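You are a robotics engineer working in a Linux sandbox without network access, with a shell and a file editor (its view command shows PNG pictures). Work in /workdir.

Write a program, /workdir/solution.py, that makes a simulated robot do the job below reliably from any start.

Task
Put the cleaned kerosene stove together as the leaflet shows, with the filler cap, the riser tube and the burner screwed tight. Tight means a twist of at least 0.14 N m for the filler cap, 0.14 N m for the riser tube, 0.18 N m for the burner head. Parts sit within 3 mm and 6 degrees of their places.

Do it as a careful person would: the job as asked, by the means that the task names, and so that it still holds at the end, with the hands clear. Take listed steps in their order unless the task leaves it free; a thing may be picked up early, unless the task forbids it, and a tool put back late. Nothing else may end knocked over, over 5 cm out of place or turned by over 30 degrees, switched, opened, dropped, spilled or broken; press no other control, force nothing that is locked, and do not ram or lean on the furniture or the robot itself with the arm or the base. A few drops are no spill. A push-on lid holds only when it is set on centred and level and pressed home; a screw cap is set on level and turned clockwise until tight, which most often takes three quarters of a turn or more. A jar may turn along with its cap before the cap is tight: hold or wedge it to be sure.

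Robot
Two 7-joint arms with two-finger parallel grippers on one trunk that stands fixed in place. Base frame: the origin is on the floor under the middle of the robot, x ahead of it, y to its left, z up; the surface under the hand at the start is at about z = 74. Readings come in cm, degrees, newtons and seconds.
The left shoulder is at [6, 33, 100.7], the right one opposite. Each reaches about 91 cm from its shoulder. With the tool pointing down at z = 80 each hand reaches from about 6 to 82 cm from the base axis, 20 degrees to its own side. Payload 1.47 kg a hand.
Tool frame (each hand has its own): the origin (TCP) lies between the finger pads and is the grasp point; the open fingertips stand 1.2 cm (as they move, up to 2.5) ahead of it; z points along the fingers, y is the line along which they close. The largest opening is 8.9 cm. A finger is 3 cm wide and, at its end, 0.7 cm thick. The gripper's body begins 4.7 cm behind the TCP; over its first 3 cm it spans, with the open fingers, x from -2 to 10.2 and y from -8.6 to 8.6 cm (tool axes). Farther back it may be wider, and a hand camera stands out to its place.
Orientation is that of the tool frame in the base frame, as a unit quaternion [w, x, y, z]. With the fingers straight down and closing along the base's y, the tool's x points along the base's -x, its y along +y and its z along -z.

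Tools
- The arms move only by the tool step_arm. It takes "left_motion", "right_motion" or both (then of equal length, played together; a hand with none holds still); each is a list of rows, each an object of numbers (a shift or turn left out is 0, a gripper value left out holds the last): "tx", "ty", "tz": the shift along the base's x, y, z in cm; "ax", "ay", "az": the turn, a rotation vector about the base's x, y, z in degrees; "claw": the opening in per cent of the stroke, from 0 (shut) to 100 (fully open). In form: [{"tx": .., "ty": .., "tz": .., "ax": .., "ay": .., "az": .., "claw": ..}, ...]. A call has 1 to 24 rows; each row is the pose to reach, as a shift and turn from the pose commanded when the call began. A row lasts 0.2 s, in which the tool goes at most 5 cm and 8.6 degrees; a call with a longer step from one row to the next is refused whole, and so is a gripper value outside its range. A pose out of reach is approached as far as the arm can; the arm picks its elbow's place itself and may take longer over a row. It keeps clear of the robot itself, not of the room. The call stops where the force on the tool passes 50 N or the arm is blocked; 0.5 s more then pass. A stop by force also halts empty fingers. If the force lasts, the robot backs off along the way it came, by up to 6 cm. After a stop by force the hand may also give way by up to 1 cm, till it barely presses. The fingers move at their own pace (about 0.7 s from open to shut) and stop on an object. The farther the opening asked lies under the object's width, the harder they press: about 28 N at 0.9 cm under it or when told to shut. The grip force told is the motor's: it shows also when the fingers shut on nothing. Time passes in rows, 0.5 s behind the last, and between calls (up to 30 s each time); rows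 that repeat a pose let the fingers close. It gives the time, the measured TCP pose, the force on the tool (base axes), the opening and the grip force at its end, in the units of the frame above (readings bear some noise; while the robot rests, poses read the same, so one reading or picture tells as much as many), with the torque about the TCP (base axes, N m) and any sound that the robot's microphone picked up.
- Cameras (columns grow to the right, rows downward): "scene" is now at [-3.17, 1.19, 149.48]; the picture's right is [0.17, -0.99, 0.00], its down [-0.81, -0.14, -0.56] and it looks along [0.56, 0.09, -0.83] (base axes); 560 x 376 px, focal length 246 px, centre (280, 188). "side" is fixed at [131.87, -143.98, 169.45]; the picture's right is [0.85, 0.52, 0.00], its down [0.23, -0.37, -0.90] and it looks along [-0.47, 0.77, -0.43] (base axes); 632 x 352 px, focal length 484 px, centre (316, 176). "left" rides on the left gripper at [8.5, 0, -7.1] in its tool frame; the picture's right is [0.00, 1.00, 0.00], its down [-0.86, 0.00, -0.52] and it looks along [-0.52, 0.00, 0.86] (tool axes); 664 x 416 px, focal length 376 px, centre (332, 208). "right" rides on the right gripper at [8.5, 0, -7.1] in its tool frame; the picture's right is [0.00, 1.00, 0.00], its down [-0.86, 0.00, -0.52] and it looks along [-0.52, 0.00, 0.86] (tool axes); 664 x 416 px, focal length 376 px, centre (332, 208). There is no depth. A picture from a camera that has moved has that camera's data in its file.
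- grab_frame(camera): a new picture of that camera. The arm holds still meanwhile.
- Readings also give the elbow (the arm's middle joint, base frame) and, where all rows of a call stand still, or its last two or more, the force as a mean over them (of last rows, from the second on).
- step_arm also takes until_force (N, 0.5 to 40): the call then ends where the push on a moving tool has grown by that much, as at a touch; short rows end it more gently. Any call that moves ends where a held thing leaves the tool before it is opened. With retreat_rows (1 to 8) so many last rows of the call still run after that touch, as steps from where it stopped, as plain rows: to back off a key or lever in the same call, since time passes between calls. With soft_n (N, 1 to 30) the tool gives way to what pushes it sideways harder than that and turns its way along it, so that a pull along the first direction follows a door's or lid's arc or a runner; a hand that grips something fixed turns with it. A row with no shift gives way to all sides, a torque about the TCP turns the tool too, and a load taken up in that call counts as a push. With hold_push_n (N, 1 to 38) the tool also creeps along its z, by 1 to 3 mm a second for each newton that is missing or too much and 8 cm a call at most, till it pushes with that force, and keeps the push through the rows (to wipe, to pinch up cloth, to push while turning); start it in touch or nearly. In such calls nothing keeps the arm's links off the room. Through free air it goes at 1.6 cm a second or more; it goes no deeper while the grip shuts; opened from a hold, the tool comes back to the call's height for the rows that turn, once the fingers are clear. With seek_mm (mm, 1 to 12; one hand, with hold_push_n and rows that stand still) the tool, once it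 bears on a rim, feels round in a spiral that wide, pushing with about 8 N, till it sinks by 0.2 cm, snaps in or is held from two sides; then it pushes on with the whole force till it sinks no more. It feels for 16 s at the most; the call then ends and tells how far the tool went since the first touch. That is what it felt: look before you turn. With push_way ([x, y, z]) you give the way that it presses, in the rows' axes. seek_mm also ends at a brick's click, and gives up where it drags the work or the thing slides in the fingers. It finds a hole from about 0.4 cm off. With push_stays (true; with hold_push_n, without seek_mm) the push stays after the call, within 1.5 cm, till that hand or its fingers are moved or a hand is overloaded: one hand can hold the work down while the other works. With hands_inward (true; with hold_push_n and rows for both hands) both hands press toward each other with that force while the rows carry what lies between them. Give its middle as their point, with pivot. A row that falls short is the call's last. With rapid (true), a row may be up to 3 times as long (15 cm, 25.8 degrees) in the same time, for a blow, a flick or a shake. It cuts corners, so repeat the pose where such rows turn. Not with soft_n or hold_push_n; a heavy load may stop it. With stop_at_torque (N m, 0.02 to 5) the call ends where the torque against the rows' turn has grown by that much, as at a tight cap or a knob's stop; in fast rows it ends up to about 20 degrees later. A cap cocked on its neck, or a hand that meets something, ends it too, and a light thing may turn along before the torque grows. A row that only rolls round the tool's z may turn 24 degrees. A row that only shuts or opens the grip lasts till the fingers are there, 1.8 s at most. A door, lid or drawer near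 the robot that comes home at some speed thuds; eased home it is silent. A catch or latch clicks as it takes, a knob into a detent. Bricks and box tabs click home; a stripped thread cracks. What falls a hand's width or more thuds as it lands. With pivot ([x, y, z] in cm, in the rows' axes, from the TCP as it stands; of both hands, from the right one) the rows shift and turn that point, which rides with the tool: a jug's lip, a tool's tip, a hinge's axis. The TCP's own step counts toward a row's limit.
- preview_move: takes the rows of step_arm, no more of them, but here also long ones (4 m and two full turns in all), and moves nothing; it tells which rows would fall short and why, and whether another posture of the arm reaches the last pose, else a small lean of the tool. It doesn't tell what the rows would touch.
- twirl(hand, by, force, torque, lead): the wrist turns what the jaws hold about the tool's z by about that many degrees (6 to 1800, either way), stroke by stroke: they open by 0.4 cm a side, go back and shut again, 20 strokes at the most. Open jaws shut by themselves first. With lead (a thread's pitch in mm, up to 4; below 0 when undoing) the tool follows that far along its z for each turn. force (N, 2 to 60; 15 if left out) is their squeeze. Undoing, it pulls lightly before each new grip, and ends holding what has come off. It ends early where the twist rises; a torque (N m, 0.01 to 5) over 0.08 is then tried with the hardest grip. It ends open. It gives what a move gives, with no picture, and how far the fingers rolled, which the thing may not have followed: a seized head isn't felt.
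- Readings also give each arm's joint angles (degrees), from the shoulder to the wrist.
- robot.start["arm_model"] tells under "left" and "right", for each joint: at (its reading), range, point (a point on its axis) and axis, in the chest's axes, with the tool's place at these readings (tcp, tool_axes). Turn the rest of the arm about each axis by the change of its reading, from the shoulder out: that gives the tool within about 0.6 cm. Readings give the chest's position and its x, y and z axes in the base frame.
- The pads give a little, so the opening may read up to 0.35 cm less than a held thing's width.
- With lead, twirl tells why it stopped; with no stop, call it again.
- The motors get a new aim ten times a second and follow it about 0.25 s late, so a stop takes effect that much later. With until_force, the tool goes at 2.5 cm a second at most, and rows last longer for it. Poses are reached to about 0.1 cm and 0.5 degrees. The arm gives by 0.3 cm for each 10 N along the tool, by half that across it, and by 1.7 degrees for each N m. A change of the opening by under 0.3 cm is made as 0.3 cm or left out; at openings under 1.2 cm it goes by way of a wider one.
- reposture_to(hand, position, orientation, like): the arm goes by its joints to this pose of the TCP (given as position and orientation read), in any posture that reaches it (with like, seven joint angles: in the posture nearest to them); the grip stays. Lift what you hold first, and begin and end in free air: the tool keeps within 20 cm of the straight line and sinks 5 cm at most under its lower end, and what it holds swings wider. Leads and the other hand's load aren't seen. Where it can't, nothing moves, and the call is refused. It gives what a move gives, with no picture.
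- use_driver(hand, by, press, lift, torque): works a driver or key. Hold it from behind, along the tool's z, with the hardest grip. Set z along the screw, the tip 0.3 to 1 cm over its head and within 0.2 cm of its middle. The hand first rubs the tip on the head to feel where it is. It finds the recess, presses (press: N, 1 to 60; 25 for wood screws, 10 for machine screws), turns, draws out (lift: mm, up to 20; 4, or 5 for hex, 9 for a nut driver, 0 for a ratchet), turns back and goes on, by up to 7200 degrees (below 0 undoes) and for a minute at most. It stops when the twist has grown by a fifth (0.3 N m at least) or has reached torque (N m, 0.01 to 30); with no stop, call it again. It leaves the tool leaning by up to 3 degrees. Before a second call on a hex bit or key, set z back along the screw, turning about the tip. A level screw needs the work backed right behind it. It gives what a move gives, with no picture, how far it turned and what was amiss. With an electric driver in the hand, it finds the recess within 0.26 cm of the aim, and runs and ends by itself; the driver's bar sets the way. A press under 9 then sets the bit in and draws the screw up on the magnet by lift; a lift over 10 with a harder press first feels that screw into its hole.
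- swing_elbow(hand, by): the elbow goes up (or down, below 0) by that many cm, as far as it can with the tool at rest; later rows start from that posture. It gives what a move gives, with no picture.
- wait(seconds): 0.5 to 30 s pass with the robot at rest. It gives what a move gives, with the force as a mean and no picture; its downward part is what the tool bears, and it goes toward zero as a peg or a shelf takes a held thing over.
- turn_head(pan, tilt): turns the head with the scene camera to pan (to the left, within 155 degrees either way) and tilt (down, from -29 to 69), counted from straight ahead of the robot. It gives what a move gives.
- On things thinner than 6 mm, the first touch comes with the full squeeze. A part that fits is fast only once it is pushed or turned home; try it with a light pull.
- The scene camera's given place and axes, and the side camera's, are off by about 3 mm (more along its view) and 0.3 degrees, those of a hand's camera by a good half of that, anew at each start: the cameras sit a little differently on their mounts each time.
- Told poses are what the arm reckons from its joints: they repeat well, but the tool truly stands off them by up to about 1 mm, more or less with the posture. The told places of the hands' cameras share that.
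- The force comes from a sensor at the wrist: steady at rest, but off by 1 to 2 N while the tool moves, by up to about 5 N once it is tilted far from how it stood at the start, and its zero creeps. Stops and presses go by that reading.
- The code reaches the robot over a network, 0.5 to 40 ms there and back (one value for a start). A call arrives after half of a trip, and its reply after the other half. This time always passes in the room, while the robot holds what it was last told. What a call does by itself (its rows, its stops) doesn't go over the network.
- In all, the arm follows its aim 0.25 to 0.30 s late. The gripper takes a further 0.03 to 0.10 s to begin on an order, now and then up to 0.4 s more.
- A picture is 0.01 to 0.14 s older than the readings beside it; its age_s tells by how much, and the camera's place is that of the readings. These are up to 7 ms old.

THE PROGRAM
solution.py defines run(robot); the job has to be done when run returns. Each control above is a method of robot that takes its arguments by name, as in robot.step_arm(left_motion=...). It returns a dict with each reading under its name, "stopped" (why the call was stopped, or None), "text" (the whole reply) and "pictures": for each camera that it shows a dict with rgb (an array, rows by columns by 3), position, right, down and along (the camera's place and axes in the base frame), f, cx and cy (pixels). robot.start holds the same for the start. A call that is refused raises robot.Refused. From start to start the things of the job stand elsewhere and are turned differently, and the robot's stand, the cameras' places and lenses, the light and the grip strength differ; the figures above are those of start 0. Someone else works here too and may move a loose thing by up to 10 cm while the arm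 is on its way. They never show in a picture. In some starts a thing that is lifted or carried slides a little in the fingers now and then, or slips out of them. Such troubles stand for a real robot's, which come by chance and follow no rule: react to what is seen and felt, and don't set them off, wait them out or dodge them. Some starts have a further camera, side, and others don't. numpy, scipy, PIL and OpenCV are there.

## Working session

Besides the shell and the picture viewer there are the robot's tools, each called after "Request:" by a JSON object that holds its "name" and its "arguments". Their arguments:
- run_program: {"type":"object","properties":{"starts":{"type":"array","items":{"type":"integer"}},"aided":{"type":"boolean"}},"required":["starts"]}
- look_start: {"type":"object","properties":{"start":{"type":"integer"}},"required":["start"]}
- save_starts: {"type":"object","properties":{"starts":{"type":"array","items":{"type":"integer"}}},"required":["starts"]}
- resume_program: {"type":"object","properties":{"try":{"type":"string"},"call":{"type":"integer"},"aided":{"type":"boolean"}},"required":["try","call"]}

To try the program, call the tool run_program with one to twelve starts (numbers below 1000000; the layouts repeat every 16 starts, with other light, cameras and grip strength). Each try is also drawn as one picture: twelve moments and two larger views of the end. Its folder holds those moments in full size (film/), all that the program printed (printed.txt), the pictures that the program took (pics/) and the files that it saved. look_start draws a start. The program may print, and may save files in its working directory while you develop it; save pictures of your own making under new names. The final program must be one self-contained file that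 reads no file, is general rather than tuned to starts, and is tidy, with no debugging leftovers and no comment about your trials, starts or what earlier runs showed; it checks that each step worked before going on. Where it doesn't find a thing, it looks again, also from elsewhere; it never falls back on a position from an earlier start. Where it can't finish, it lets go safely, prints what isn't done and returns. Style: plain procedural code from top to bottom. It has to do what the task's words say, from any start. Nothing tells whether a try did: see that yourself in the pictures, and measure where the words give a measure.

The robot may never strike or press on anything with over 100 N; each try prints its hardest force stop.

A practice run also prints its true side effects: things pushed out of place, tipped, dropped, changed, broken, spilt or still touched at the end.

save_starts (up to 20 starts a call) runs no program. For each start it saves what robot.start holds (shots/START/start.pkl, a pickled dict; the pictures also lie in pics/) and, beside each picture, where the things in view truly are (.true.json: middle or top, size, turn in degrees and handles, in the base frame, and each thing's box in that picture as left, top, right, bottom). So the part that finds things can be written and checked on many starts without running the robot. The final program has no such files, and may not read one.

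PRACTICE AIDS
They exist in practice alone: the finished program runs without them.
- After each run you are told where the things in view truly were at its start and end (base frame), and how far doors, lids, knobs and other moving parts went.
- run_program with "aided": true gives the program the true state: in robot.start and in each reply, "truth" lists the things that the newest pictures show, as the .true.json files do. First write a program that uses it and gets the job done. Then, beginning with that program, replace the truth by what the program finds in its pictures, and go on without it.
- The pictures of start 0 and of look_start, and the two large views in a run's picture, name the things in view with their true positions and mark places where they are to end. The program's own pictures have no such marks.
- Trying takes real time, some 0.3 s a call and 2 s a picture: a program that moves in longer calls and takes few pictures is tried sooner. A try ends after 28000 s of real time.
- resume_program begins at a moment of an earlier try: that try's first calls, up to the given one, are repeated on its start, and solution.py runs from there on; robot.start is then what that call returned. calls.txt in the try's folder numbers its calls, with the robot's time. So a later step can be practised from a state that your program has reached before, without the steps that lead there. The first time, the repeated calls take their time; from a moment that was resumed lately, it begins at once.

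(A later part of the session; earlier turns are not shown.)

Request:
{"name": "run_program", "arguments": {"starts": [48,52,53,56,61,50], "aided": true}}

```text
start 48: the program ran to its end; ended at 711 s after 308 calls; force stops 0; side effects: none; picture: runs/030_start48/film.png
truly, at the start (base frame, cm): stove tank middle [49.3, 11.9, 79.4], turned 89.0 degrees; spirit cup middle [32.8, -14.8, 75.4], turned -91.0 degrees; flame ring middle [41.4, -7.4, 75.7], turned -91.0 degrees; flame cap middle [40.3, -15.9, 75.9], turned -91.0 degrees; pump plunger middle [60.0, 46.7, 77.6], turned -107.0 degrees; stove leg middle [35.8, 32.6, 84.3], turned -85.0 degrees; stove leg middle [41.3, 33.0, 84.3], turned -85.0 degrees; stove leg middle [46.8, 33.5, 84.3], turned -85.0 degrees; pan ring middle [53.3, -15.1, 76.1], turned -91.0 degrees; filler cap middle [38.5, -20.6, 75.6], turned -174.0 degrees; riser tube middle [32.1, -26.6, 76.1], turned 3.0 degrees; burner head middle [32.9, -6.3, 77.2], turned -91.0 degrees; leg rack middle [44.1, 35.3, 75.9], turned -85.0 degrees; burner parts board middle [45.8, -15.0, 74.8], turned -91.0 degrees; yellow school t-shirt middle [77.9, 27.0, 77.5], its own corners (two of the hem, then the upper outer ends) [[69.8, 27.5, 74.2], [77.4, 29.3, 74.1], [79.5, 17.2, 74.1], [71.8, 34.3, 74.3]], the middle of its top edge [87.1, 21.7, 74.2], 17% lying open
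truly, at the end (base frame, cm): stove tank middle [49.3, 11.9, 79.4], turned 89.0 degrees; spirit cup middle [32.8, -14.8, 75.4], turned -91.0 degrees; flame ring middle [41.4, -7.4, 75.7], turned -91.0 degrees; flame cap middle [40.3, -15.9, 75.9], turned -91.0 degrees; pump plunger middle [60.0, 46.7, 77.6], turned -107.0 degrees; stove leg middle [29.7, 4.9, 75.3], turned 177.0 degrees; stove leg middle [41.9, 12.0, 85.1], turned 179.0 degrees; stove leg middle [62.4, 20.2, 74.7], turned 164.0 degrees; pan ring middle [53.3, -15.1, 76.1], turned -91.0 degrees; filler cap middle [38.5, -20.6, 75.6], turned -174.0 degrees; riser tube middle [32.5, -26.5, 76.1], turned 6.0 degrees; burner head middle [32.9, -6.3, 77.2], turned -91.0 degrees
Trouble: the first leg slipped out of the fingers.
Trouble: there is no way to take the first leg.
Trouble: there is no way to take the first leg.
Trouble: there is no way to take the first leg.
Trouble: there is no way to take the first leg.
Trouble: the second leg slipped out of the fingers.
Trouble: the third leg slipped out of the fingers.
Trouble: the third leg is no longer where it was seen.
Trouble: the third leg is no longer where it was seen.
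Trouble: there is no way to take the third leg.
Trouble: there is no way to take the third leg.
The stove is put together.

start 52: the program ran to its end; ended at 596 s after 270 calls; force stops 0; side effects: none; picture: runs/030_start52/film.png
truly, at the start (base frame, cm): stove tank middle [44.4, 15.1, 79.4], turned -94.0 degrees; spirit cup middle [27.5, -13.6, 75.4], turned -91.0 degrees; flame ring middle [36.1, -6.3, 75.7], turned -91.0 degrees; flame cap middle [33.4, -13.8, 75.9], turned -84.0 degrees; pump plunger middle [41.3, 46.7, 77.6], turned 177.0 degrees; stove leg middle [34.4, 34.9, 84.3], turned -90.0 degrees; stove leg middle [39.9, 34.8, 84.3], turned -90.0 degrees; stove leg middle [45.3, 34.8, 84.3], turned -90.0 degrees; pan ring middle [48.0, -14.0, 76.1], turned -91.0 degrees; filler cap middle [34.8, -22.7, 75.6], turned -91.0 degrees; riser tube middle [27.6, -20.6, 76.1], turned -174.0 degrees; burner head middle [29.0, -2.4, 77.2], turned -15.0 degrees; burner parts board middle [40.5, -13.8, 74.8], turned -91.0 degrees; leg rack middle [42.9, 36.8, 75.9], turned -90.0 degrees
truly, at the end (base frame, cm): stove tank middle [43.9, 15.5, 79.4], turned -90.0 degrees; spirit cup middle [27.5, -13.6, 75.4], turned -91.0 degrees; flame ring middle [36.1, -6.3, 75.7], turned -91.0 degrees; flame cap middle [33.4, -13.8, 75.9], turned -84.0 degrees; pump plunger middle [41.3, 46.7, 77.6], turned 177.0 degrees; stove leg middle [49.0, 27.4, 74.7], turned -161.0 degrees; stove leg middle [51.3, 15.5, 85.1], turned 0.0 degrees; stove leg middle [40.1, 9.0, 85.1], turned -120.0 degrees; pan ring middle [48.0, -14.0, 76.1], turned -91.0 degrees; filler cap middle [34.8, -22.7, 75.6], turned -91.0 degrees; riser tube middle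 [27.3, -20.7, 76.2], turned -162.0 degrees; burner head middle [29.0, -2.4, 77.2], turned -15.0 degrees; leg rack middle [42.9, 36.8, 75.9], turned -90.0 degrees
Trouble: the first leg slipped out of the fingers.
Trouble: the second leg slipped out of the fingers.
Trouble: there is no way to take the second leg.
Trouble: the fingers missed the second leg.
Trouble: the third leg slipped out of the fingers.
Trouble: there is no way to take the third leg.
Trouble: there is no way to take the third leg.
Trouble: there is no way to take the third leg.
Trouble: there is no way to take the third leg.
The stove is put together.

start 53: the program ran to its end; ended at 559 s after 266 calls; force stops 0; side effects: none; picture: runs/030_start53/film.png
truly, at the start (base frame, cm): stove tank middle [51.7, 13.3, 79.4], turned -64.0 degrees; spirit cup middle [41.7, -13.7, 75.4], turned -136.0 degrees; flame ring middle [52.0, -7.5, 75.7], turned -90.0 degrees; flame cap middle [51.0, -16.0, 75.9], turned -90.0 degrees; pump plunger middle [70.2, 38.4, 77.6], turned 160.0 degrees; stove leg middle [47.1, 35.4, 84.3], turned -90.0 degrees; stove leg middle [52.6, 35.4, 84.3], turned -90.0 degrees; stove leg middle [58.1, 35.4, 84.3], turned -90.0 degrees; pan ring middle [64.0, -15.0, 76.1], turned -90.0 degrees; filler cap middle [51.0, -24.0, 75.6], turned -90.0 degrees; riser tube middle [40.9, -22.5, 76.1], turned -127.0 degrees; burner head middle [40.7, -4.7, 77.2], turned -32.0 degrees; leg rack middle [55.6, 37.4, 75.9], turned -90.0 degrees; burner parts board middle [56.5, -15.0, 74.8], turned -90.0 degrees
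truly, at the end (base frame, cm): stove tank middle [51.7, 13.3, 79.4], turned -64.0 degrees; spirit cup middle [41.7, -13.7, 75.4], turned -136.0 degrees; flame ring middle [52.0, -7.5, 75.7], turned -90.0 degrees; flame cap middle [51.0, -16.0, 75.9], turned -90.0 degrees; pump plunger middle [70.2, 38.4, 77.6], turned 160.0 degrees; stove leg middle [45.5, 17.3, 85.1], turned 146.0 degrees; stove leg middle [58.3, 16.6, 85.1], turned 26.0 degrees; stove leg middle [55.8, 27.8, 75.0], turned -88.0 degrees; pan ring middle [64.0, -15.0, 76.1], turned -90.0 degrees; filler cap middle [51.0, -24.0, 75.6], turned -90.0 degrees; riser tube middle [40.9, -22.5, 76.1], turned -127.0 degrees; burner head middle [40.7, -4.7, 77.2], turned -32.0 degrees
Trouble: the first leg slipped out of the fingers.
Trouble: there is no way to take the first leg.
Trouble: there is no way to take the first leg.
Trouble: there is no way to take the first leg.
Trouble: there is no way to take the first leg.
Trouble: the second leg slipped out of the fingers.
Trouble: the third leg slipped out of the fingers.
The stove is put together.

start 56: the program ran to its end; ended at 699 s after 304 calls; force stops 0; side effects: ks leg was dropped, not set down; ks leg was dropped, not set down; picture: runs/030_start56/film.png
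truly, at the start (base frame, cm): stove tank middle [47.5, 14.3, 79.4], turned -102.0 degrees; spirit cup middle [32.5, -16.0, 75.4], turned 77.0 degrees; flame ring middle [42.0, -7.5, 75.7], turned -90.0 degrees; flame cap middle [39.1, -17.5, 75.9], turned 88.0 degrees; pump plunger middle [57.4, 48.2, 77.6], turned -157.0 degrees; stove leg middle [40.1, 34.9, 84.3], turned -91.0 degrees; stove leg middle [45.6, 34.7, 84.3], turned -91.0 degrees; stove leg middle [51.1, 34.6, 84.3], turned -91.0 degrees; pan ring middle [54.0, -15.0, 76.1], turned -90.0 degrees; filler cap middle [40.2, -22.9, 75.6], turned -123.0 degrees; riser tube middle [33.5, -23.5, 77.1], turned -90.0 degrees; burner head middle [30.6, -6.6, 77.2], turned 73.0 degrees; leg rack middle [48.7, 36.7, 75.9], turned -91.0 degrees; burner parts board middle [46.5, -15.0, 74.8], turned -90.0 degrees; yellow school t-shirt middle [77.9, 27.0, 77.5], its own corners (two of the hem, then the upper outer ends) [[69.8, 27.5, 74.2], [77.4, 29.3, 74.1], [79.5, 17.2, 74.1], [71.8, 34.3, 74.3]], the middle of its top edge [87.1, 21.7, 74.2], 17% lying open
truly, at the end (base frame, cm): stove tank middle [47.5, 14.1, 79.4], turned -101.0 degrees; spirit cup middle [32.5, -16.0, 75.4], turned 77.0 degrees; flame ring middle [42.0, -7.5, 75.7], turned -90.0 degrees; flame cap middle [39.1, -17.5, 75.9], turned 88.0 degrees; pump plunger middle [56.6, 49.5, 75.8], turned -128.0 degrees; stove leg middle [45.1, 21.3, 85.2], turned 109.0 degrees; stove leg middle [55.9, 50.7, 74.7], turned -43.0 degrees; stove leg middle [41.5, 27.3, 74.8], turned -59.0 degrees; pan ring middle [54.0, -15.0, 76.1], turned -90.0 degrees; filler cap middle [40.2, -22.9, 75.6], turned -123.0 degrees; riser tube middle [33.5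, -23.5, 77.1], turned -90.0 degrees; burner head middle [30.6, -6.6, 77.2], turned 73.0 degrees
Trouble: the first leg slipped out of the fingers.
Trouble: there is no place to lay the first leg down.
Trouble: there is no room to hand the first leg over.
Trouble: there is no place to lay the first leg down.
Trouble: there is no room to hand the first leg over.
Trouble: there is no place to lay the first leg down.
Trouble: there is no place to lay the first leg down.
Trouble: there is no place to lay the first leg down.
Trouble: the first leg slipped out of the fingers.
Trouble: the second leg slipped out of the fingers.
Trouble: the fingers missed the second leg.
Trouble: there is no way to take the second leg.
Trouble: the third leg slipped out of the fingers.
The stove is put together.

start 61: the program ran to its end; ended at 807 s after 321 calls; force stops 0; side effects: ks leg was dropped, not set down; ks leg was dropped, not set down; ks leg was dropped, not set down; picture: runs/030_start61/film.png
truly, at the start (base frame, cm): stove tank middle [45.1, 1.4, 79.4], turned -90.0 degrees; spirit cup middle [27.3, -24.1, 75.4], turned -91.0 degrees; flame ring middle [36.0, -16.8, 75.7], turned -91.0 degrees; flame cap middle [34.8, -25.2, 75.9], turned -91.0 degrees; pump plunger middle [36.9, 33.5, 78.4], turned 85.0 degrees; stove leg middle [30.9, 25.9, 84.3], turned -106.0 degrees; stove leg middle [36.2, 24.4, 84.3], turned -106.0 degrees; stove leg middle [41.4, 22.8, 84.3], turned -106.0 degrees; pan ring middle [47.8, -24.5, 76.1], turned -91.0 degrees; filler cap middle [33.4, -31.3, 75.6], turned -156.0 degrees; riser tube middle [27.2, -32.6, 77.1], turned -91.0 degrees; burner head middle [30.4, -3.6, 76.5], turned -106.0 degrees;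 burner parts board middle [40.3, -24.4, 74.8], turned -91.0 degrees; leg rack middle [39.6, 25.5, 75.9], turned -106.0 degrees; stove leaflet middle [73.0, -29.0, 87.3], turned -102.0 degrees
truly, at the end (base frame, cm): stove tank middle [45.1, 1.4, 79.4], turned -91.0 degrees; spirit cup middle [27.3, -24.1, 75.4], turned -91.0 degrees; flame ring middle [36.0, -16.8, 75.7], turned -91.0 degrees; flame cap middle [34.8, -25.2, 75.9], turned -91.0 degrees; pump plunger middle [36.9, 33.5, 78.4], turned 85.0 degrees; stove leg middle [41.4, 7.9, 85.1], turned 119.0 degrees; stove leg middle [52.5, 1.3, 85.1], turned -1.0 degrees; stove leg middle [49.0, -17.5, 76.8], turned 159.0 degrees; pan ring middle [47.8, -24.5, 76.1], turned -91.0 degrees; filler cap middle [33.4, -31.3, 75.6], turned -156.0 degrees; riser tube middle [27.2, -32.6, 77.1], turned -91.0 degrees; burner head middle [30.4, -3.6, 76.5], turned -106.0 degrees
Trouble: the first leg slipped out of the fingers.
Trouble: the right hand did not get through.
Trouble: there is no room to hand the first leg over.
Trouble: the right hand did not get through.
Trouble: there is no room to hand the first leg over.
Trouble: the right hand did not get through.
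Trouble: the right hand did not get through.
Trouble: the right hand did not get through.
Trouble: the second leg slipped out of the fingers.
Trouble: the right hand did not get through.
Trouble: the third leg slipped out of the fingers.
The stove is put together.

start 50: the program ran to its end; ended at 904 s after 396 calls; force stops 0; side effects: none; picture: runs/030_start50/film.png
truly, at the start (base frame, cm): stove tank middle [47.4, 9.6, 79.4], turned -101.0 degrees; spirit cup middle [33.5, -20.0, 75.4], turned -90.0 degrees; flame ring middle [46.3, -6.6, 75.5], turned -74.0 degrees; flame cap middle [40.3, -22.9, 75.9], turned 136.0 degrees; pump plunger middle [42.2, 36.2, 78.4], turned 59.0 degrees; stove leg middle [37.5, 29.7, 84.3], turned -84.0 degrees; stove leg middle [43.0, 30.3, 84.3], turned -84.0 degrees; stove leg middle [48.4, 30.8, 84.3], turned -84.0 degrees; pan ring middle [54.0, -20.0, 76.1], turned -90.0 degrees; filler cap middle [41.0, -29.0, 75.6], turned -90.0 degrees; riser tube middle [33.5, -28.5, 77.1], turned -90.0 degrees; burner head middle [37.7, -11.4, 77.2], turned 28.0 degrees; burner parts board middle [46.5, -20.0, 74.8], turned -90.0 degrees; leg rack middle [45.7, 32.6, 75.9], turned -84.0 degrees; stove leaflet middle [78.0, -24.0, 87.3], turned -102.0 degrees
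truly, at the end (base frame, cm): stove tank middle [47.4, 9.7, 79.4], turned -102.0 degrees; spirit cup middle [33.5, -20.0, 75.4], turned -90.0 degrees; flame ring middle [46.3, -6.6, 75.5], turned -74.0 degrees; flame cap middle [40.3, -22.9, 75.9], turned 136.0 degrees; pump plunger middle [42.2, 36.3, 78.4], turned 59.0 degrees; stove leg middle [45.0, 16.9, 85.1], turned 108.0 degrees; stove leg middle [58.5, 7.3, 87.0], turned -12.0 degrees; stove leg middle [39.5, 23.9, 75.3], turned -69.0 degrees; pan ring middle [54.0, -20.0, 76.1], turned -90.0 degrees; filler cap middle [41.0, -29.0, 75.6], turned -90.0 degrees; riser tube middle [33.5, -28.5, 77.1], turned -90.0 degrees; burner head middle [37.7, -11.4, 77.2], turned 28.0 degrees
Trouble: the first leg slipped out of the fingers.
Trouble: there is no way to take the first leg.
Trouble: there is no way to take the first leg.
Trouble: there is no way to take the first leg.
Trouble: there is no way to take the first leg.
Trouble: the second leg slipped out of the fingers.
Trouble: the fingers missed the second leg.
Trouble: the third leg slipped out of the fingers.
The stove is put together.
```

```bash
cd /workdir && for s in 48 52 53; do echo "#### $s"; grep "DROP \|LOCATED\|took\|in hand\|TROUBLE\|CHECK\|^plan\|FAILED\|seen [fst].* leg\|meeting\|last look\|REFUSED" runs/030_start$s/log.txt | cut -c1-150 | awk '!(/^TROUBLE there is no way/ && p==$0){print} /^TROUBLE/{p=$0}'; done
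```

```text
#### 48
  seen first leg 0.68 [46.73 33.62 84.34] tilt 1.5 95.1
plan left 0.75 0.48 2.5 tilt 1 lean 0 False
  last look 0.63 [-0.04 -0.03 -0.05] 0.4
took first leg True 0.48 0.48 [ 0.02 -0.    0.06]
DROP first leg carry [54.35 22.75 96.09]
TROUBLE the first leg slipped out of the fingers
LOCATED first leg True [61.83 18.6  75.84] 77 true [([62.4, 20.2, 74.7], 78, 2.0)]
  seen first leg 0.37 [61.88 18.95 75.53] tilt 78.3 -99.0
TROUBLE there is no way to take the first leg
  seen first leg 0.63 [61.92 18.97 75.46] tilt 78.3 -98.3
  seen first leg 0.63 [61.92 18.99 75.43] tilt 78.3 -98.2
  seen first leg 0.63 [61.91 18.99 75.47] tilt 78.4 -98.4
FAILED first leg there is no way to take the first leg
  seen second leg 0.64 [41.27 33.14 84.35] tilt 1.5 94.5
plan left 0.83 0.48 2.5 tilt 1 lean 0 False
  last look 0.61 [-0.04 -0.01 -0.03] 0.6
took second leg True 0.48 0.48 [ 0.02 -0.03  0.06]
DROP second leg carry [41.67 18.5  95.87]
TROUBLE the second leg slipped out of the fingers
LOCATED second leg True [44.58 25.66 76.97] 73 true [([44.6, 25.7, 76.8], 73, 0.2), ([62.4, 20.2, 74.7], 78, 18.8)]
  seen second leg 0.66 [44.59 25.71 76.92] tilt 73.3 -9.2
plan left -0.38 0.98 3.0 tilt 17 lean 90 False
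  last look 0.65 [-0.03 -0.   -0.19] 0.9
took second leg True 0.99 0.98 [ 0.01 -0.02  0.26]
meeting 92 -0.35
in hand 0.59 [-0.03  0.   -0.09] [ 0.41 -0.08 -0.05]
  last look 0.55 [ 0.1  -0.01 -0.05] 1.0
took second leg True 0.51 0.48 [-0.01  0.02 -0.  ]
in hand 0.7 [ 0.02 -0.01 -0.06] [-0.03  0.02  0.2 ]
in hand 0.71 [-0.02  0.01  0.03] [ 0.04  0.04 -0.29]
CHECK second leg 0.77 [ 0.03 -0.05 -0.03] 1.0
  seen third leg 0.67 [35.72 32.7  84.36] tilt 1.5 94.5
plan left 0.57 0.48 2.5 tilt 2 lean 0 False
  last look 0.71 [ 0.04  0.01 -0.03] 0.3
took third leg True 0.48 0.48 [-0.04  0.    0.03]
in hand 0.66 [-0.05 -0.    0.03] [-0.09 -0.08  0.2 ]
DROP third leg hover [52.16  3.61 93.7 ]
TROUBLE the third leg slipped out of the fingers
LOCATED third leg True [37.46  0.64 74.38] 100 true [([36.8, 0.5, 75.7], 99, 1.5), ([62.4, 20.2, 74.7], 78, 31.7)]
  seen third leg 0.52 [37.3   0.64 74.57] tilt 99.3 -159.0
plan left -0.69 0.98 1.9 tilt 39 lean 90 False
  last look 0.39 [-0.14 -0.11  0.17] 0.4
took third leg True 1.09 0.98 [-0.01 -0.06  0.29]
meeting 84 -0.23
in hand 0.66 [ 1.42 -0.14  2.19] [ 0.07 -0.08  0.07]
  last look 0.07 [ 0.02  0.   -0.01] 0.2
TROUBLE the third leg is no longer where it was seen
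meeting 85 -0.23
in hand 0.61 [-0.   -0.    0.01] [ 0.05  0.01 -0.01]
  last look 0.07 [ 0.    0.01 -0.  ] 0.1
TROUBLE the third leg is no longer where it was seen
in hand 0.66 [ 0.01  0.   -0.01] [-0.06  0.02 -0.06]
  seen third leg 0.58 [29.69  5.45 73.88] tilt 90.1 -2.6
TROUBLE there is no way to take the third leg
  seen third leg 0.4 [29.98  5.12 74.45] tilt 89.1 -2.0
  seen third leg 0.41 [29.83  5.09 75.  ] tilt 90.4 -2.3
  seen third leg 0.57 [29.7   5.01 75.44] tilt 90.1 -2.5
FAILED third leg there is no way to take the third leg
#### 52
  seen first leg 0.58 [45.41 34.84 84.37] tilt 1.4 89.4
plan left 0.8 0.48 2.5 tilt 1 lean 0 False
  last look 0.62 [ 0.   -0.04 -0.09] 0.4
took first leg True 0.51 0.48 [ 0.   -0.04  0.  ]
in hand 0.61 [ 0.02 -0.   -0.04] [-0.27  0.01 -0.19]
in hand 0.63 [-0.03 -0.01  0.03] [-0.   -0.06  0.39]
DROP first leg hover [40.18  8.78 93.58]
TROUBLE the first leg slipped out of the fingers
LOCATED first leg True [40.27  8.9  85.22] 1 true [([40.2, 9.0, 85.1], 1, 0.2)]
  seen first leg 0.74 [40.29  8.9  85.17] tilt 1.0 56.4
plan right 0.79 0.48 2.5 tilt 1 lean 0 False
  last look 0.52 [-0.12  0.09 -0.14] 0.6
took first leg True 0.48 0.48 [-0.03 -0.   -0.02]
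in hand 0.39 [ 0.06  0.   -0.11] [-0.01 -0.1  -0.27]
in hand 0.58 [-0.09  0.01  0.56] [ 0.08 -0.2   0.15]
CHECK first leg 0.53 [ 0.02  0.05 -0.02] 1.3
  seen second leg 0.6 [39.88 34.73 84.22] tilt 1.5 91.0
plan left 0.53 0.48 2.5 tilt 1 lean 0 False
  last look 0.58 [ 0.04 -0.    0.  ] 0.9
took second leg True 0.48 0.48 [-0.01  0.    0.  ]
in hand 0.69 [ 0.04 -0.01 -0.08] [-0.1   0.13  0.15]
DROP second leg hover [52.83 13.03 93.83]
TROUBLE the second leg slipped out of the fingers
LOCATED second leg True [50.49  4.16 74.64] 87 true [([50.5, 3.9, 74.7], 87, 0.3)]
  seen second leg 0.59 [50.09  3.75 74.08] tilt 89.7 -24.9
TROUBLE there is no way to take the second leg
  seen second leg 0.57 [50.08  3.73 74.12] tilt 89.4 -24.9
plan right -0.02 0.98 1.6 tilt 18 lean 90 True
  last look 0.44 [-0.09 -0.19 -0.17] 0.4
took second leg False 1.53 0.98 [-0.05  0.02 -0.87]
TROUBLE the fingers missed the second leg
  seen second leg 0.51 [50.36  4.   74.42] tilt 86.7 -24.6
plan left -0.78 0.98 1.6 tilt 15 lean 90 False
  last look 0.61 [ 0.18  0.05 -0.25] 1.0
took second leg True 1.09 0.98 [-0.01  0.01 -0.03]
meeting 81 -0.25
in hand 0.45 [-0.03  0.01 -0.63] [-0.02 -0.03  0.13]
  last look 0.25 [-0.07 -0.33 -0.25] 0.8
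took second leg True 0.51 0.48 [-0.    0.01 -0.05]
in hand 0.68 [-0.06 -0.    0.04] [0.11 0.05 0.2 ]
in hand 0.55 [ 0.02 -0.02 -0.02] [-0.11 -0.15  0.4 ]
CHECK second leg 0.57 [ 0.05 -0.03 -0.11] 1.1
  seen third leg 0.68 [34.36 34.78 84.29] tilt 1.6 90.0
plan left 0.85 0.48 2.5 tilt 2 lean 0 False
  last look 0.68 [ 0.07  0.01 -0.08] 0.2
took third leg True 0.48 0.48 [-0.02 -0.04  0.  ]
in hand 0.65 [ 0.02 -0.01 -0.01] [-0.14  0.25  0.54]
DROP third leg hover [40.93 23.9  93.74]
TROUBLE the third leg slipped out of the fingers
LOCATED third leg True [21.29 36.01 73.48] 90 true [([49.0, 27.4, 74.7], 78, 29.0)]
  seen third leg 0.32 [21.29 36.13 73.42] tilt 90.1 0.2
TROUBLE there is no way to take the third leg
  seen third leg 0.35 [21.14 36.06 73.22] tilt 90.5 0.2
  seen third leg 0.36 [21.13 36.11 73.25] tilt 90.3 0.2
  seen third leg 0.36 [21.06 36.21 73.11] tilt 90.4 0.2
FAILED third leg there is no way to take the third leg
#### 53
  seen first leg 0.57 [58.04 35.3  84.39] tilt 1.4 89.4
plan left 0.68 0.48 2.5 tilt 1 lean 0 False
  last look 0.66 [ 0.02 -0.02 -0.09] 0.6
took first leg True 0.49 0.48 [0.02 0.01 0.01]
in hand 0.68 [-0.12 -0.01  0.32] [0.01 0.32 0.47]
in hand 0.72 [-0.03  0.    0.61] [ 0.05 -0.01 -0.12]
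DROP first leg hover [50.98  5.64 93.1 ]
TROUBLE the first leg slipped out of the fingers
LOCATED first leg True [55.35 27.66 75.36] 89 true [([55.8, 27.8, 75.0], 90, 0.6)]
  seen first leg 0.51 [55.73 27.76 75.12] tilt 89.8 91.8
TROUBLE there is no way to take the first leg
  seen first leg 0.6 [55.76 27.78 75.09] tilt 89.2 91.7
  seen first leg 0.6 [55.71 27.75 75.11] tilt 89.4 91.8
  seen first leg 0.59 [55.73 27.76 75.09] tilt 89.3 91.7
FAILED first leg there is no way to take the first leg
  seen second leg 0.6 [52.58 35.26 84.4 ] tilt 1.5 89.8
plan left 0.61 0.48 2.5 tilt 2 lean 0 False
  last look 0.62 [ 0.03 -0.01 -0.12] 0.3
took second leg True 0.52 0.48 [-0.04 -0.    0.06]
in hand 0.67 [ 0.04 -0.01 -0.03] [ 0.08 -0.07  0.12]
DROP second leg hover [60.25 15.34 93.77]
TROUBLE the second leg slipped out of the fingers
LOCATED second leg True [62.95  7.21 74.27] 90 true [([62.9, 7.2, 74.2], 90, 0.1)]
  seen second leg 0.63 [62.94  7.2  74.24] tilt 90.0 -159.6
plan right -0.74 0.98 3.0 tilt 0 lean 90 False
  last look 0.58 [-0.16 -0.12 -0.12] 0.6
took second leg True 1.01 0.98 [0.04 0.01 0.1 ]
meeting 112 -0.21
   REFUSED reposture_to it found no way there; nothing moved
   REFUSED reposture_to it found no way there; nothing moved
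   REFUSED reposture_to it found no way there; nothing moved
   REFUSED reposture_to it found no way there; nothing moved
   REFUSED reposture_to it found no way there; nothing moved
in hand 0.71 [0.72 0.01 0.55] [-0.03  0.19 -0.04]
  last look 0.62 [-0.05 -0.34  0.4 ] 0.2
took second leg True 0.49 0.48 [-0.01  0.02  0.01]
in hand 0.69 [ 0.04 -0.   -0.14] [-0.02 -0.29 -0.7 ]
in hand 0.68 [ 0.04  0.   -0.08] [-0.01 -0.4  -0.05]
CHECK second leg 0.75 [ 0.07 -0.07 -0.09] 0.8
  seen third leg 0.63 [47.08 35.31 84.4 ] tilt 1.7 90.1
plan left 0.83 0.48 2.5 tilt 2 lean 0 False
  last look 0.55 [-0.02 -0.03 -0.12] 0.3
took third leg True 0.52 0.48 [ 0.02 -0.03 -0.01]
in hand 0.56 [0.02 0.02 4.18] [-0.23 -2.67  0.24]
in hand 0.62 [ 0.04 -0.02  0.33] [-0.08 -0.11  0.47]
DROP third leg hover [45.49 17.38 93.51]
TROUBLE the third leg slipped out of the fingers
LOCATED third leg True [45.6  17.36 85.25] 1 true [([45.6, 17.5, 85.1], 1, 0.2)]
  seen third leg 0.78 [45.58 17.42 85.17] tilt 1.6 -34.1
plan right 0.61 0.48 2.5 tilt 2 lean 0 False
  last look 0.67 [ 0.02  0.08 -0.11] 0.3
took third leg True 0.49 0.48 [0.03 0.03 0.02]
in hand 0.64 [-0.17 -0.    0.15] [0.01 0.43 0.15]
in hand 0.62 [-0.07 -0.    0.07] [-0.    0.1  -0.16]
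CHECK third leg 0.67 [ 0.02 -0.04 -0.09] 1.1
```

```bash
cd /workdir && for s in 56 61 50; do echo "#### $s"; grep "DROP \|LOCATED\|took\|TROUBLE\|CHECK\|^plan\|FAILED\|meeting\|REFUSED" runs/030_start$s/log.txt | cut -c1-130 | awk '!(/^TROUBLE there is no way/ && p==$0){print} /^TROUBLE/{p=$0}' | uniq -c | cut -c6-; done
```

```text
#### 56
 1 plan left 0.8 0.48 2.5 tilt 1 lean 0 False
 1 took first leg True 0.48 0.48 [ 0.03  0.01 -0.08]
 1 DROP first leg carry [48.44 21.63 98.19]
 1 TROUBLE the first leg slipped out of the fingers
 1 LOCATED first leg True [41.49 22.72 74.56] 92 true [([41.4, 22.6, 74.6], 93, 0.2)]
 1 plan left -0.16 0.98 3.0 tilt 37 lean 55 True
 1 took first leg True 0.99 0.98 [-0.02 -0.    0.28]
 1 TROUBLE there is no place to lay the first leg down
 1 TROUBLE there is no room to hand the first leg over
 1 TROUBLE there is no place to lay the first leg down
 1 TROUBLE there is no room to hand the first leg over
 1 FAILED first leg there is no room to hand the first leg over
 3 TROUBLE there is no place to lay the first leg down
 1 plan left 0.47 0.48 2.5 tilt 2 lean 0 False
 1 TROUBLE the first leg slipped out of the fingers
 1 plan right 0.08 0.98 3.0 tilt 1 lean 90 True
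 1 took second leg True 0.99 0.98 [ 0.01 -0.01  0.14]
 1 DROP second leg carry [38.99 26.39 92.09]
 1 TROUBLE the second leg slipped out of the fingers
 1 LOCATED second leg True [57.73 49.99 76.27] 99 true [([55.8, 50.6, 75.0], 81, 2.4), ([41.4, 27.4, 74.8], 94, 27.9)]
 1 plan left -2.79 0.98 3.0 tilt 12 lean 90 False
 1 took second leg True 0.48 0.98 [-0.01  0.02  0.29]
 1 TROUBLE the fingers missed the second leg
 1 TROUBLE there is no way to take the second leg
 1 FAILED second leg there is no way to take the second leg
 1 plan left 0.84 0.48 2.5 tilt 4 lean 0 False
 1 took third leg True 0.48 0.48 [-0.08 -0.   -0.01]
 1 DROP third leg carry [44.78 27.73 95.8 ]
 1 TROUBLE the third leg slipped out of the fingers
 1 LOCATED third leg True [42.68 33.3  78.1 ] 90 true [([42.7, 33.3, 78.0], 90, 0.1), ([55.9, 50.7, 74.7], 93, 22.1), ([41.5, 27.3, 7
 1 plan right -0.68 0.98 3.0 tilt 1 lean 90 False
 1 took third leg True 0.99 0.98 [ 0.02 -0.03  0.3 ]
 1 meeting 95 -0.28
 1 took third leg True 0.53 0.48 [ 0.02 -0.02 -0.01]
 1 CHECK third leg 0.71 [ 0.05 -0.01 -0.1 ] 0.2
#### 61
 1 plan right 0.75 0.48 2.5 tilt 2 lean 0 False
 1 took first leg True 0.49 0.48 [-0.05 -0.04  0.02]
 1 DROP first leg hover [39.27 -5.36 93.76]
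 1 TROUBLE the first leg slipped out of the fingers
 1 LOCATED first leg True [33.15  4.34 74.26] 90 true [([33.1, 4.4, 74.2], 90, 0.1)]
 1 plan right 0.06 0.98 3.0 tilt 0 lean 90 True
 1 took first leg True 0.99 0.98 [-0.01  0.03 -0.05]
 1 TROUBLE the right hand did not get through
 1 TROUBLE there is no room to hand the first leg over
 1 TROUBLE the right hand did not get through
 1 TROUBLE there is no room to hand the first leg over
 1 FAILED first leg there is no room to hand the first leg over
 3 TROUBLE the right hand did not get through
 1 plan left 0.59 0.48 2.5 tilt 2 lean 0 False
 1 took second leg True 0.49 0.48 [ 0.07  0.02 -0.02]
 1 DROP second leg carry [51.34  6.69 99.13]
 1 TROUBLE the second leg slipped out of the fingers
 1 LOCATED second leg False [57.63  7.44 74.3 ] 90 true [([57.6, 7.5, 74.2], 90, 0.1), ([22.3, -55.6, 108.3], 77, 79.9), ([49.0, -17.
 1 TROUBLE the right hand did not get through
 1 LOCATED second leg True [57.7   7.51 74.22] 90 true [([57.6, 7.5, 74.2], 90, 0.1), ([49.0, -17.5, 76.8], 90, 26.6)]
 1 plan left -0.88 0.98 2.4 tilt 0 lean 90 False
 1 took second leg True 0.99 0.98 [ 0.03 -0.01 -0.08]
 1 meeting 73 -0.27
 1 took second leg True 0.53 0.48 [-0.03  0.03  0.02]
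 1 CHECK second leg 0.75 [ 0.02  0.   -0.06] 0.9
 1 plan left 0.78 0.48 2.5 tilt 2 lean 0 False
 1 took third leg True 0.49 0.48 [-0.05  0.02  0.04]
 1 DROP third leg carry [36.73 19.97 97.54]
 1 TROUBLE the third leg slipped out of the fingers
 1 LOCATED third leg True [39.03 24.19 77.26] 113 true [([39.4, 24.4, 77.6], 107, 0.5), ([49.0, -17.5, 76.8], 90, 42.9)]
 1 plan left -0.54 0.98 3.0 tilt 25 lean 90 False
 1 took third leg True 1.06 0.98 [0.03 0.   0.3 ]
 1 meeting 68 -0.27
 1 took third leg True 0.53 0.48 [0.01 0.1  0.04]
 1 CHECK third leg 0.74 [ 0.03  0.03 -0.06] 0.8
#### 50
 1 plan left 0.77 0.48 2.5 tilt 1 lean 0 False
 1 took first leg True 0.48 0.48 [-0.03  0.01 -0.02]
 1 DROP first leg hover [40.47  4.18 92.98]
 1 TROUBLE the first leg slipped out of the fingers
 1 LOCATED first leg True [39.41 24.15 75.28] 93 true [([39.3, 24.1, 75.3], 94, 0.1)]
 1 TROUBLE there is no way to take the first leg
 1 FAILED first leg there is no way to take the first leg
 1 plan left 0.48 0.48 2.5 tilt 2 lean 0 False
 1 took second leg True 0.48 0.48 [ 0.   -0.01 -0.02]
 1 DROP second leg carry [55.01 12.98 96.96]
 1 TROUBLE the second leg slipped out of the fingers
 1 LOCATED second leg True [62.11 20.22 73.99] 109 true [([61.9, 16.5, 74.7], 79, 3.8)]
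 1 plan left -0.67 0.98 3.0 tilt 40 lean 90 False
 1 took second leg True 0.0 0.98 [0.01 0.02 0.35]
 1 TROUBLE the fingers missed the second leg
 1 LOCATED second leg True [63.56 17.1  73.88] 90 true [([63.1, 16.2, 74.2], 90, 1.1)]
 1 plan left -0.78 0.98 3.0 tilt 0 lean 90 False
 1 took second leg True 0.99 0.98 [-0.   -0.06 -0.07]
 1 meeting 78 -0.21
 1 took second leg True 0.48 0.48 [-0.02 -0.03  0.03]
 1 CHECK second leg 0.27 [-0.22  0.03 -0.14] 0.5
 1 plan left 0.82 0.48 2.5 tilt 2 lean 0 False
 1 took third leg True 0.48 0.48 [-0.02 -0.06 -0.02]
 1 DROP third leg carry [42.8  24.64 95.52]
 1 TROUBLE the third leg slipped out of the fingers
 1 LOCATED third leg True [51.63 20.57 74.51] 95 true [([50.9, 20.3, 75.1], 96, 1.0), ([58.5, 7.3, 87.0], 152, 19.5)]
 1 plan left -0.6 0.98 2.4 tilt 6 lean 90 False
 1 took third leg True 0.99 0.98 [-0.04  0.09  0.26]
 1 meeting 87 -0.35
 1 took third leg True 0.51 0.48 [0.05 0.05 0.06]
 1 CHECK third leg 0.73 [ 0.03 -0.01 -0.04] 0.1
```

```bash
cd /workdir && cat dev/show.py | head -30; grep -n "look \(left\|right\)\|seen first leg" runs/030_start48/log.txt | sed -n '20,40p'
```

```text
exec(open('/workdir/dev/data.py').read())
run=glob.glob('/workdir/runs/'+sys.argv[1]+'*')[0]; ims=[];lab=[]
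for a in sys.argv[2:]:
    k,*rest=a.split(':'); v,poses,load=pickle.load(open(f'{run}/v{int(k):03d}.pkl','rb'))
    v['rgb']=cv2.imdecode(v['rgb'],1).astype(np.float32); fing=[(finger_shape(v['gap']),v['tool']),(knuckle_shape(v['gap']),v['tool'])]
    items=[(SHAPES[kind(n)],T) for n,T in poses.items() if inside(v,project(v,apply(T,POINTS[kind(n)]))[0]).any()]
    v['hiders']=fing; v['fresh']=np.ones_like(v['rgb'][...,0]); v['mutual']=True
    if rest and rest[0]=='raw': items=[]; rest=rest[1:]
    if rest:
        c=np.array(eval(rest[0]),float); ims.append(overlay(v,items,c=c[:2],half=(c[2],c[2]*.75),scale=520/2/c[2],spacing=4))
    else: ims.append(overlay(v,items,c=np.array([332,208.]),half=(277,208),scale=520/2/277,spacing=5))
    lab.append(k)
sheet(ims,3,'/workdir/tmp/a.png',lab)
87:67 look right
90:70 look right
93:73 look right
107:75 look right
109:77 look right
125:82 look left
127:84 look left
142:86 look left
145:89 look left
146:  seen first leg 0.37 [61.88 18.95 75.53] tilt 78.3 -99.0
149:91 look left
153:95 look left
154:  seen first leg 0.63 [61.92 18.97 75.46] tilt 78.3 -98.3
157:97 look left
159:99 look left
160:  seen first leg 0.63 [61.92 18.99 75.43] tilt 78.3 -98.2
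163:101 look left
166:104 look left
167:  seen first leg 0.63 [61.91 18.99 75.47] tilt 78.4 -98.4
171:106 look left
173:108 look left
```

```bash
cd /workdir && OMP_NUM_THREADS=1 python3 dev/show.py 030_start48 91:raw 95:raw 95 97:raw 99:raw 99
```

```text
(no output)
```

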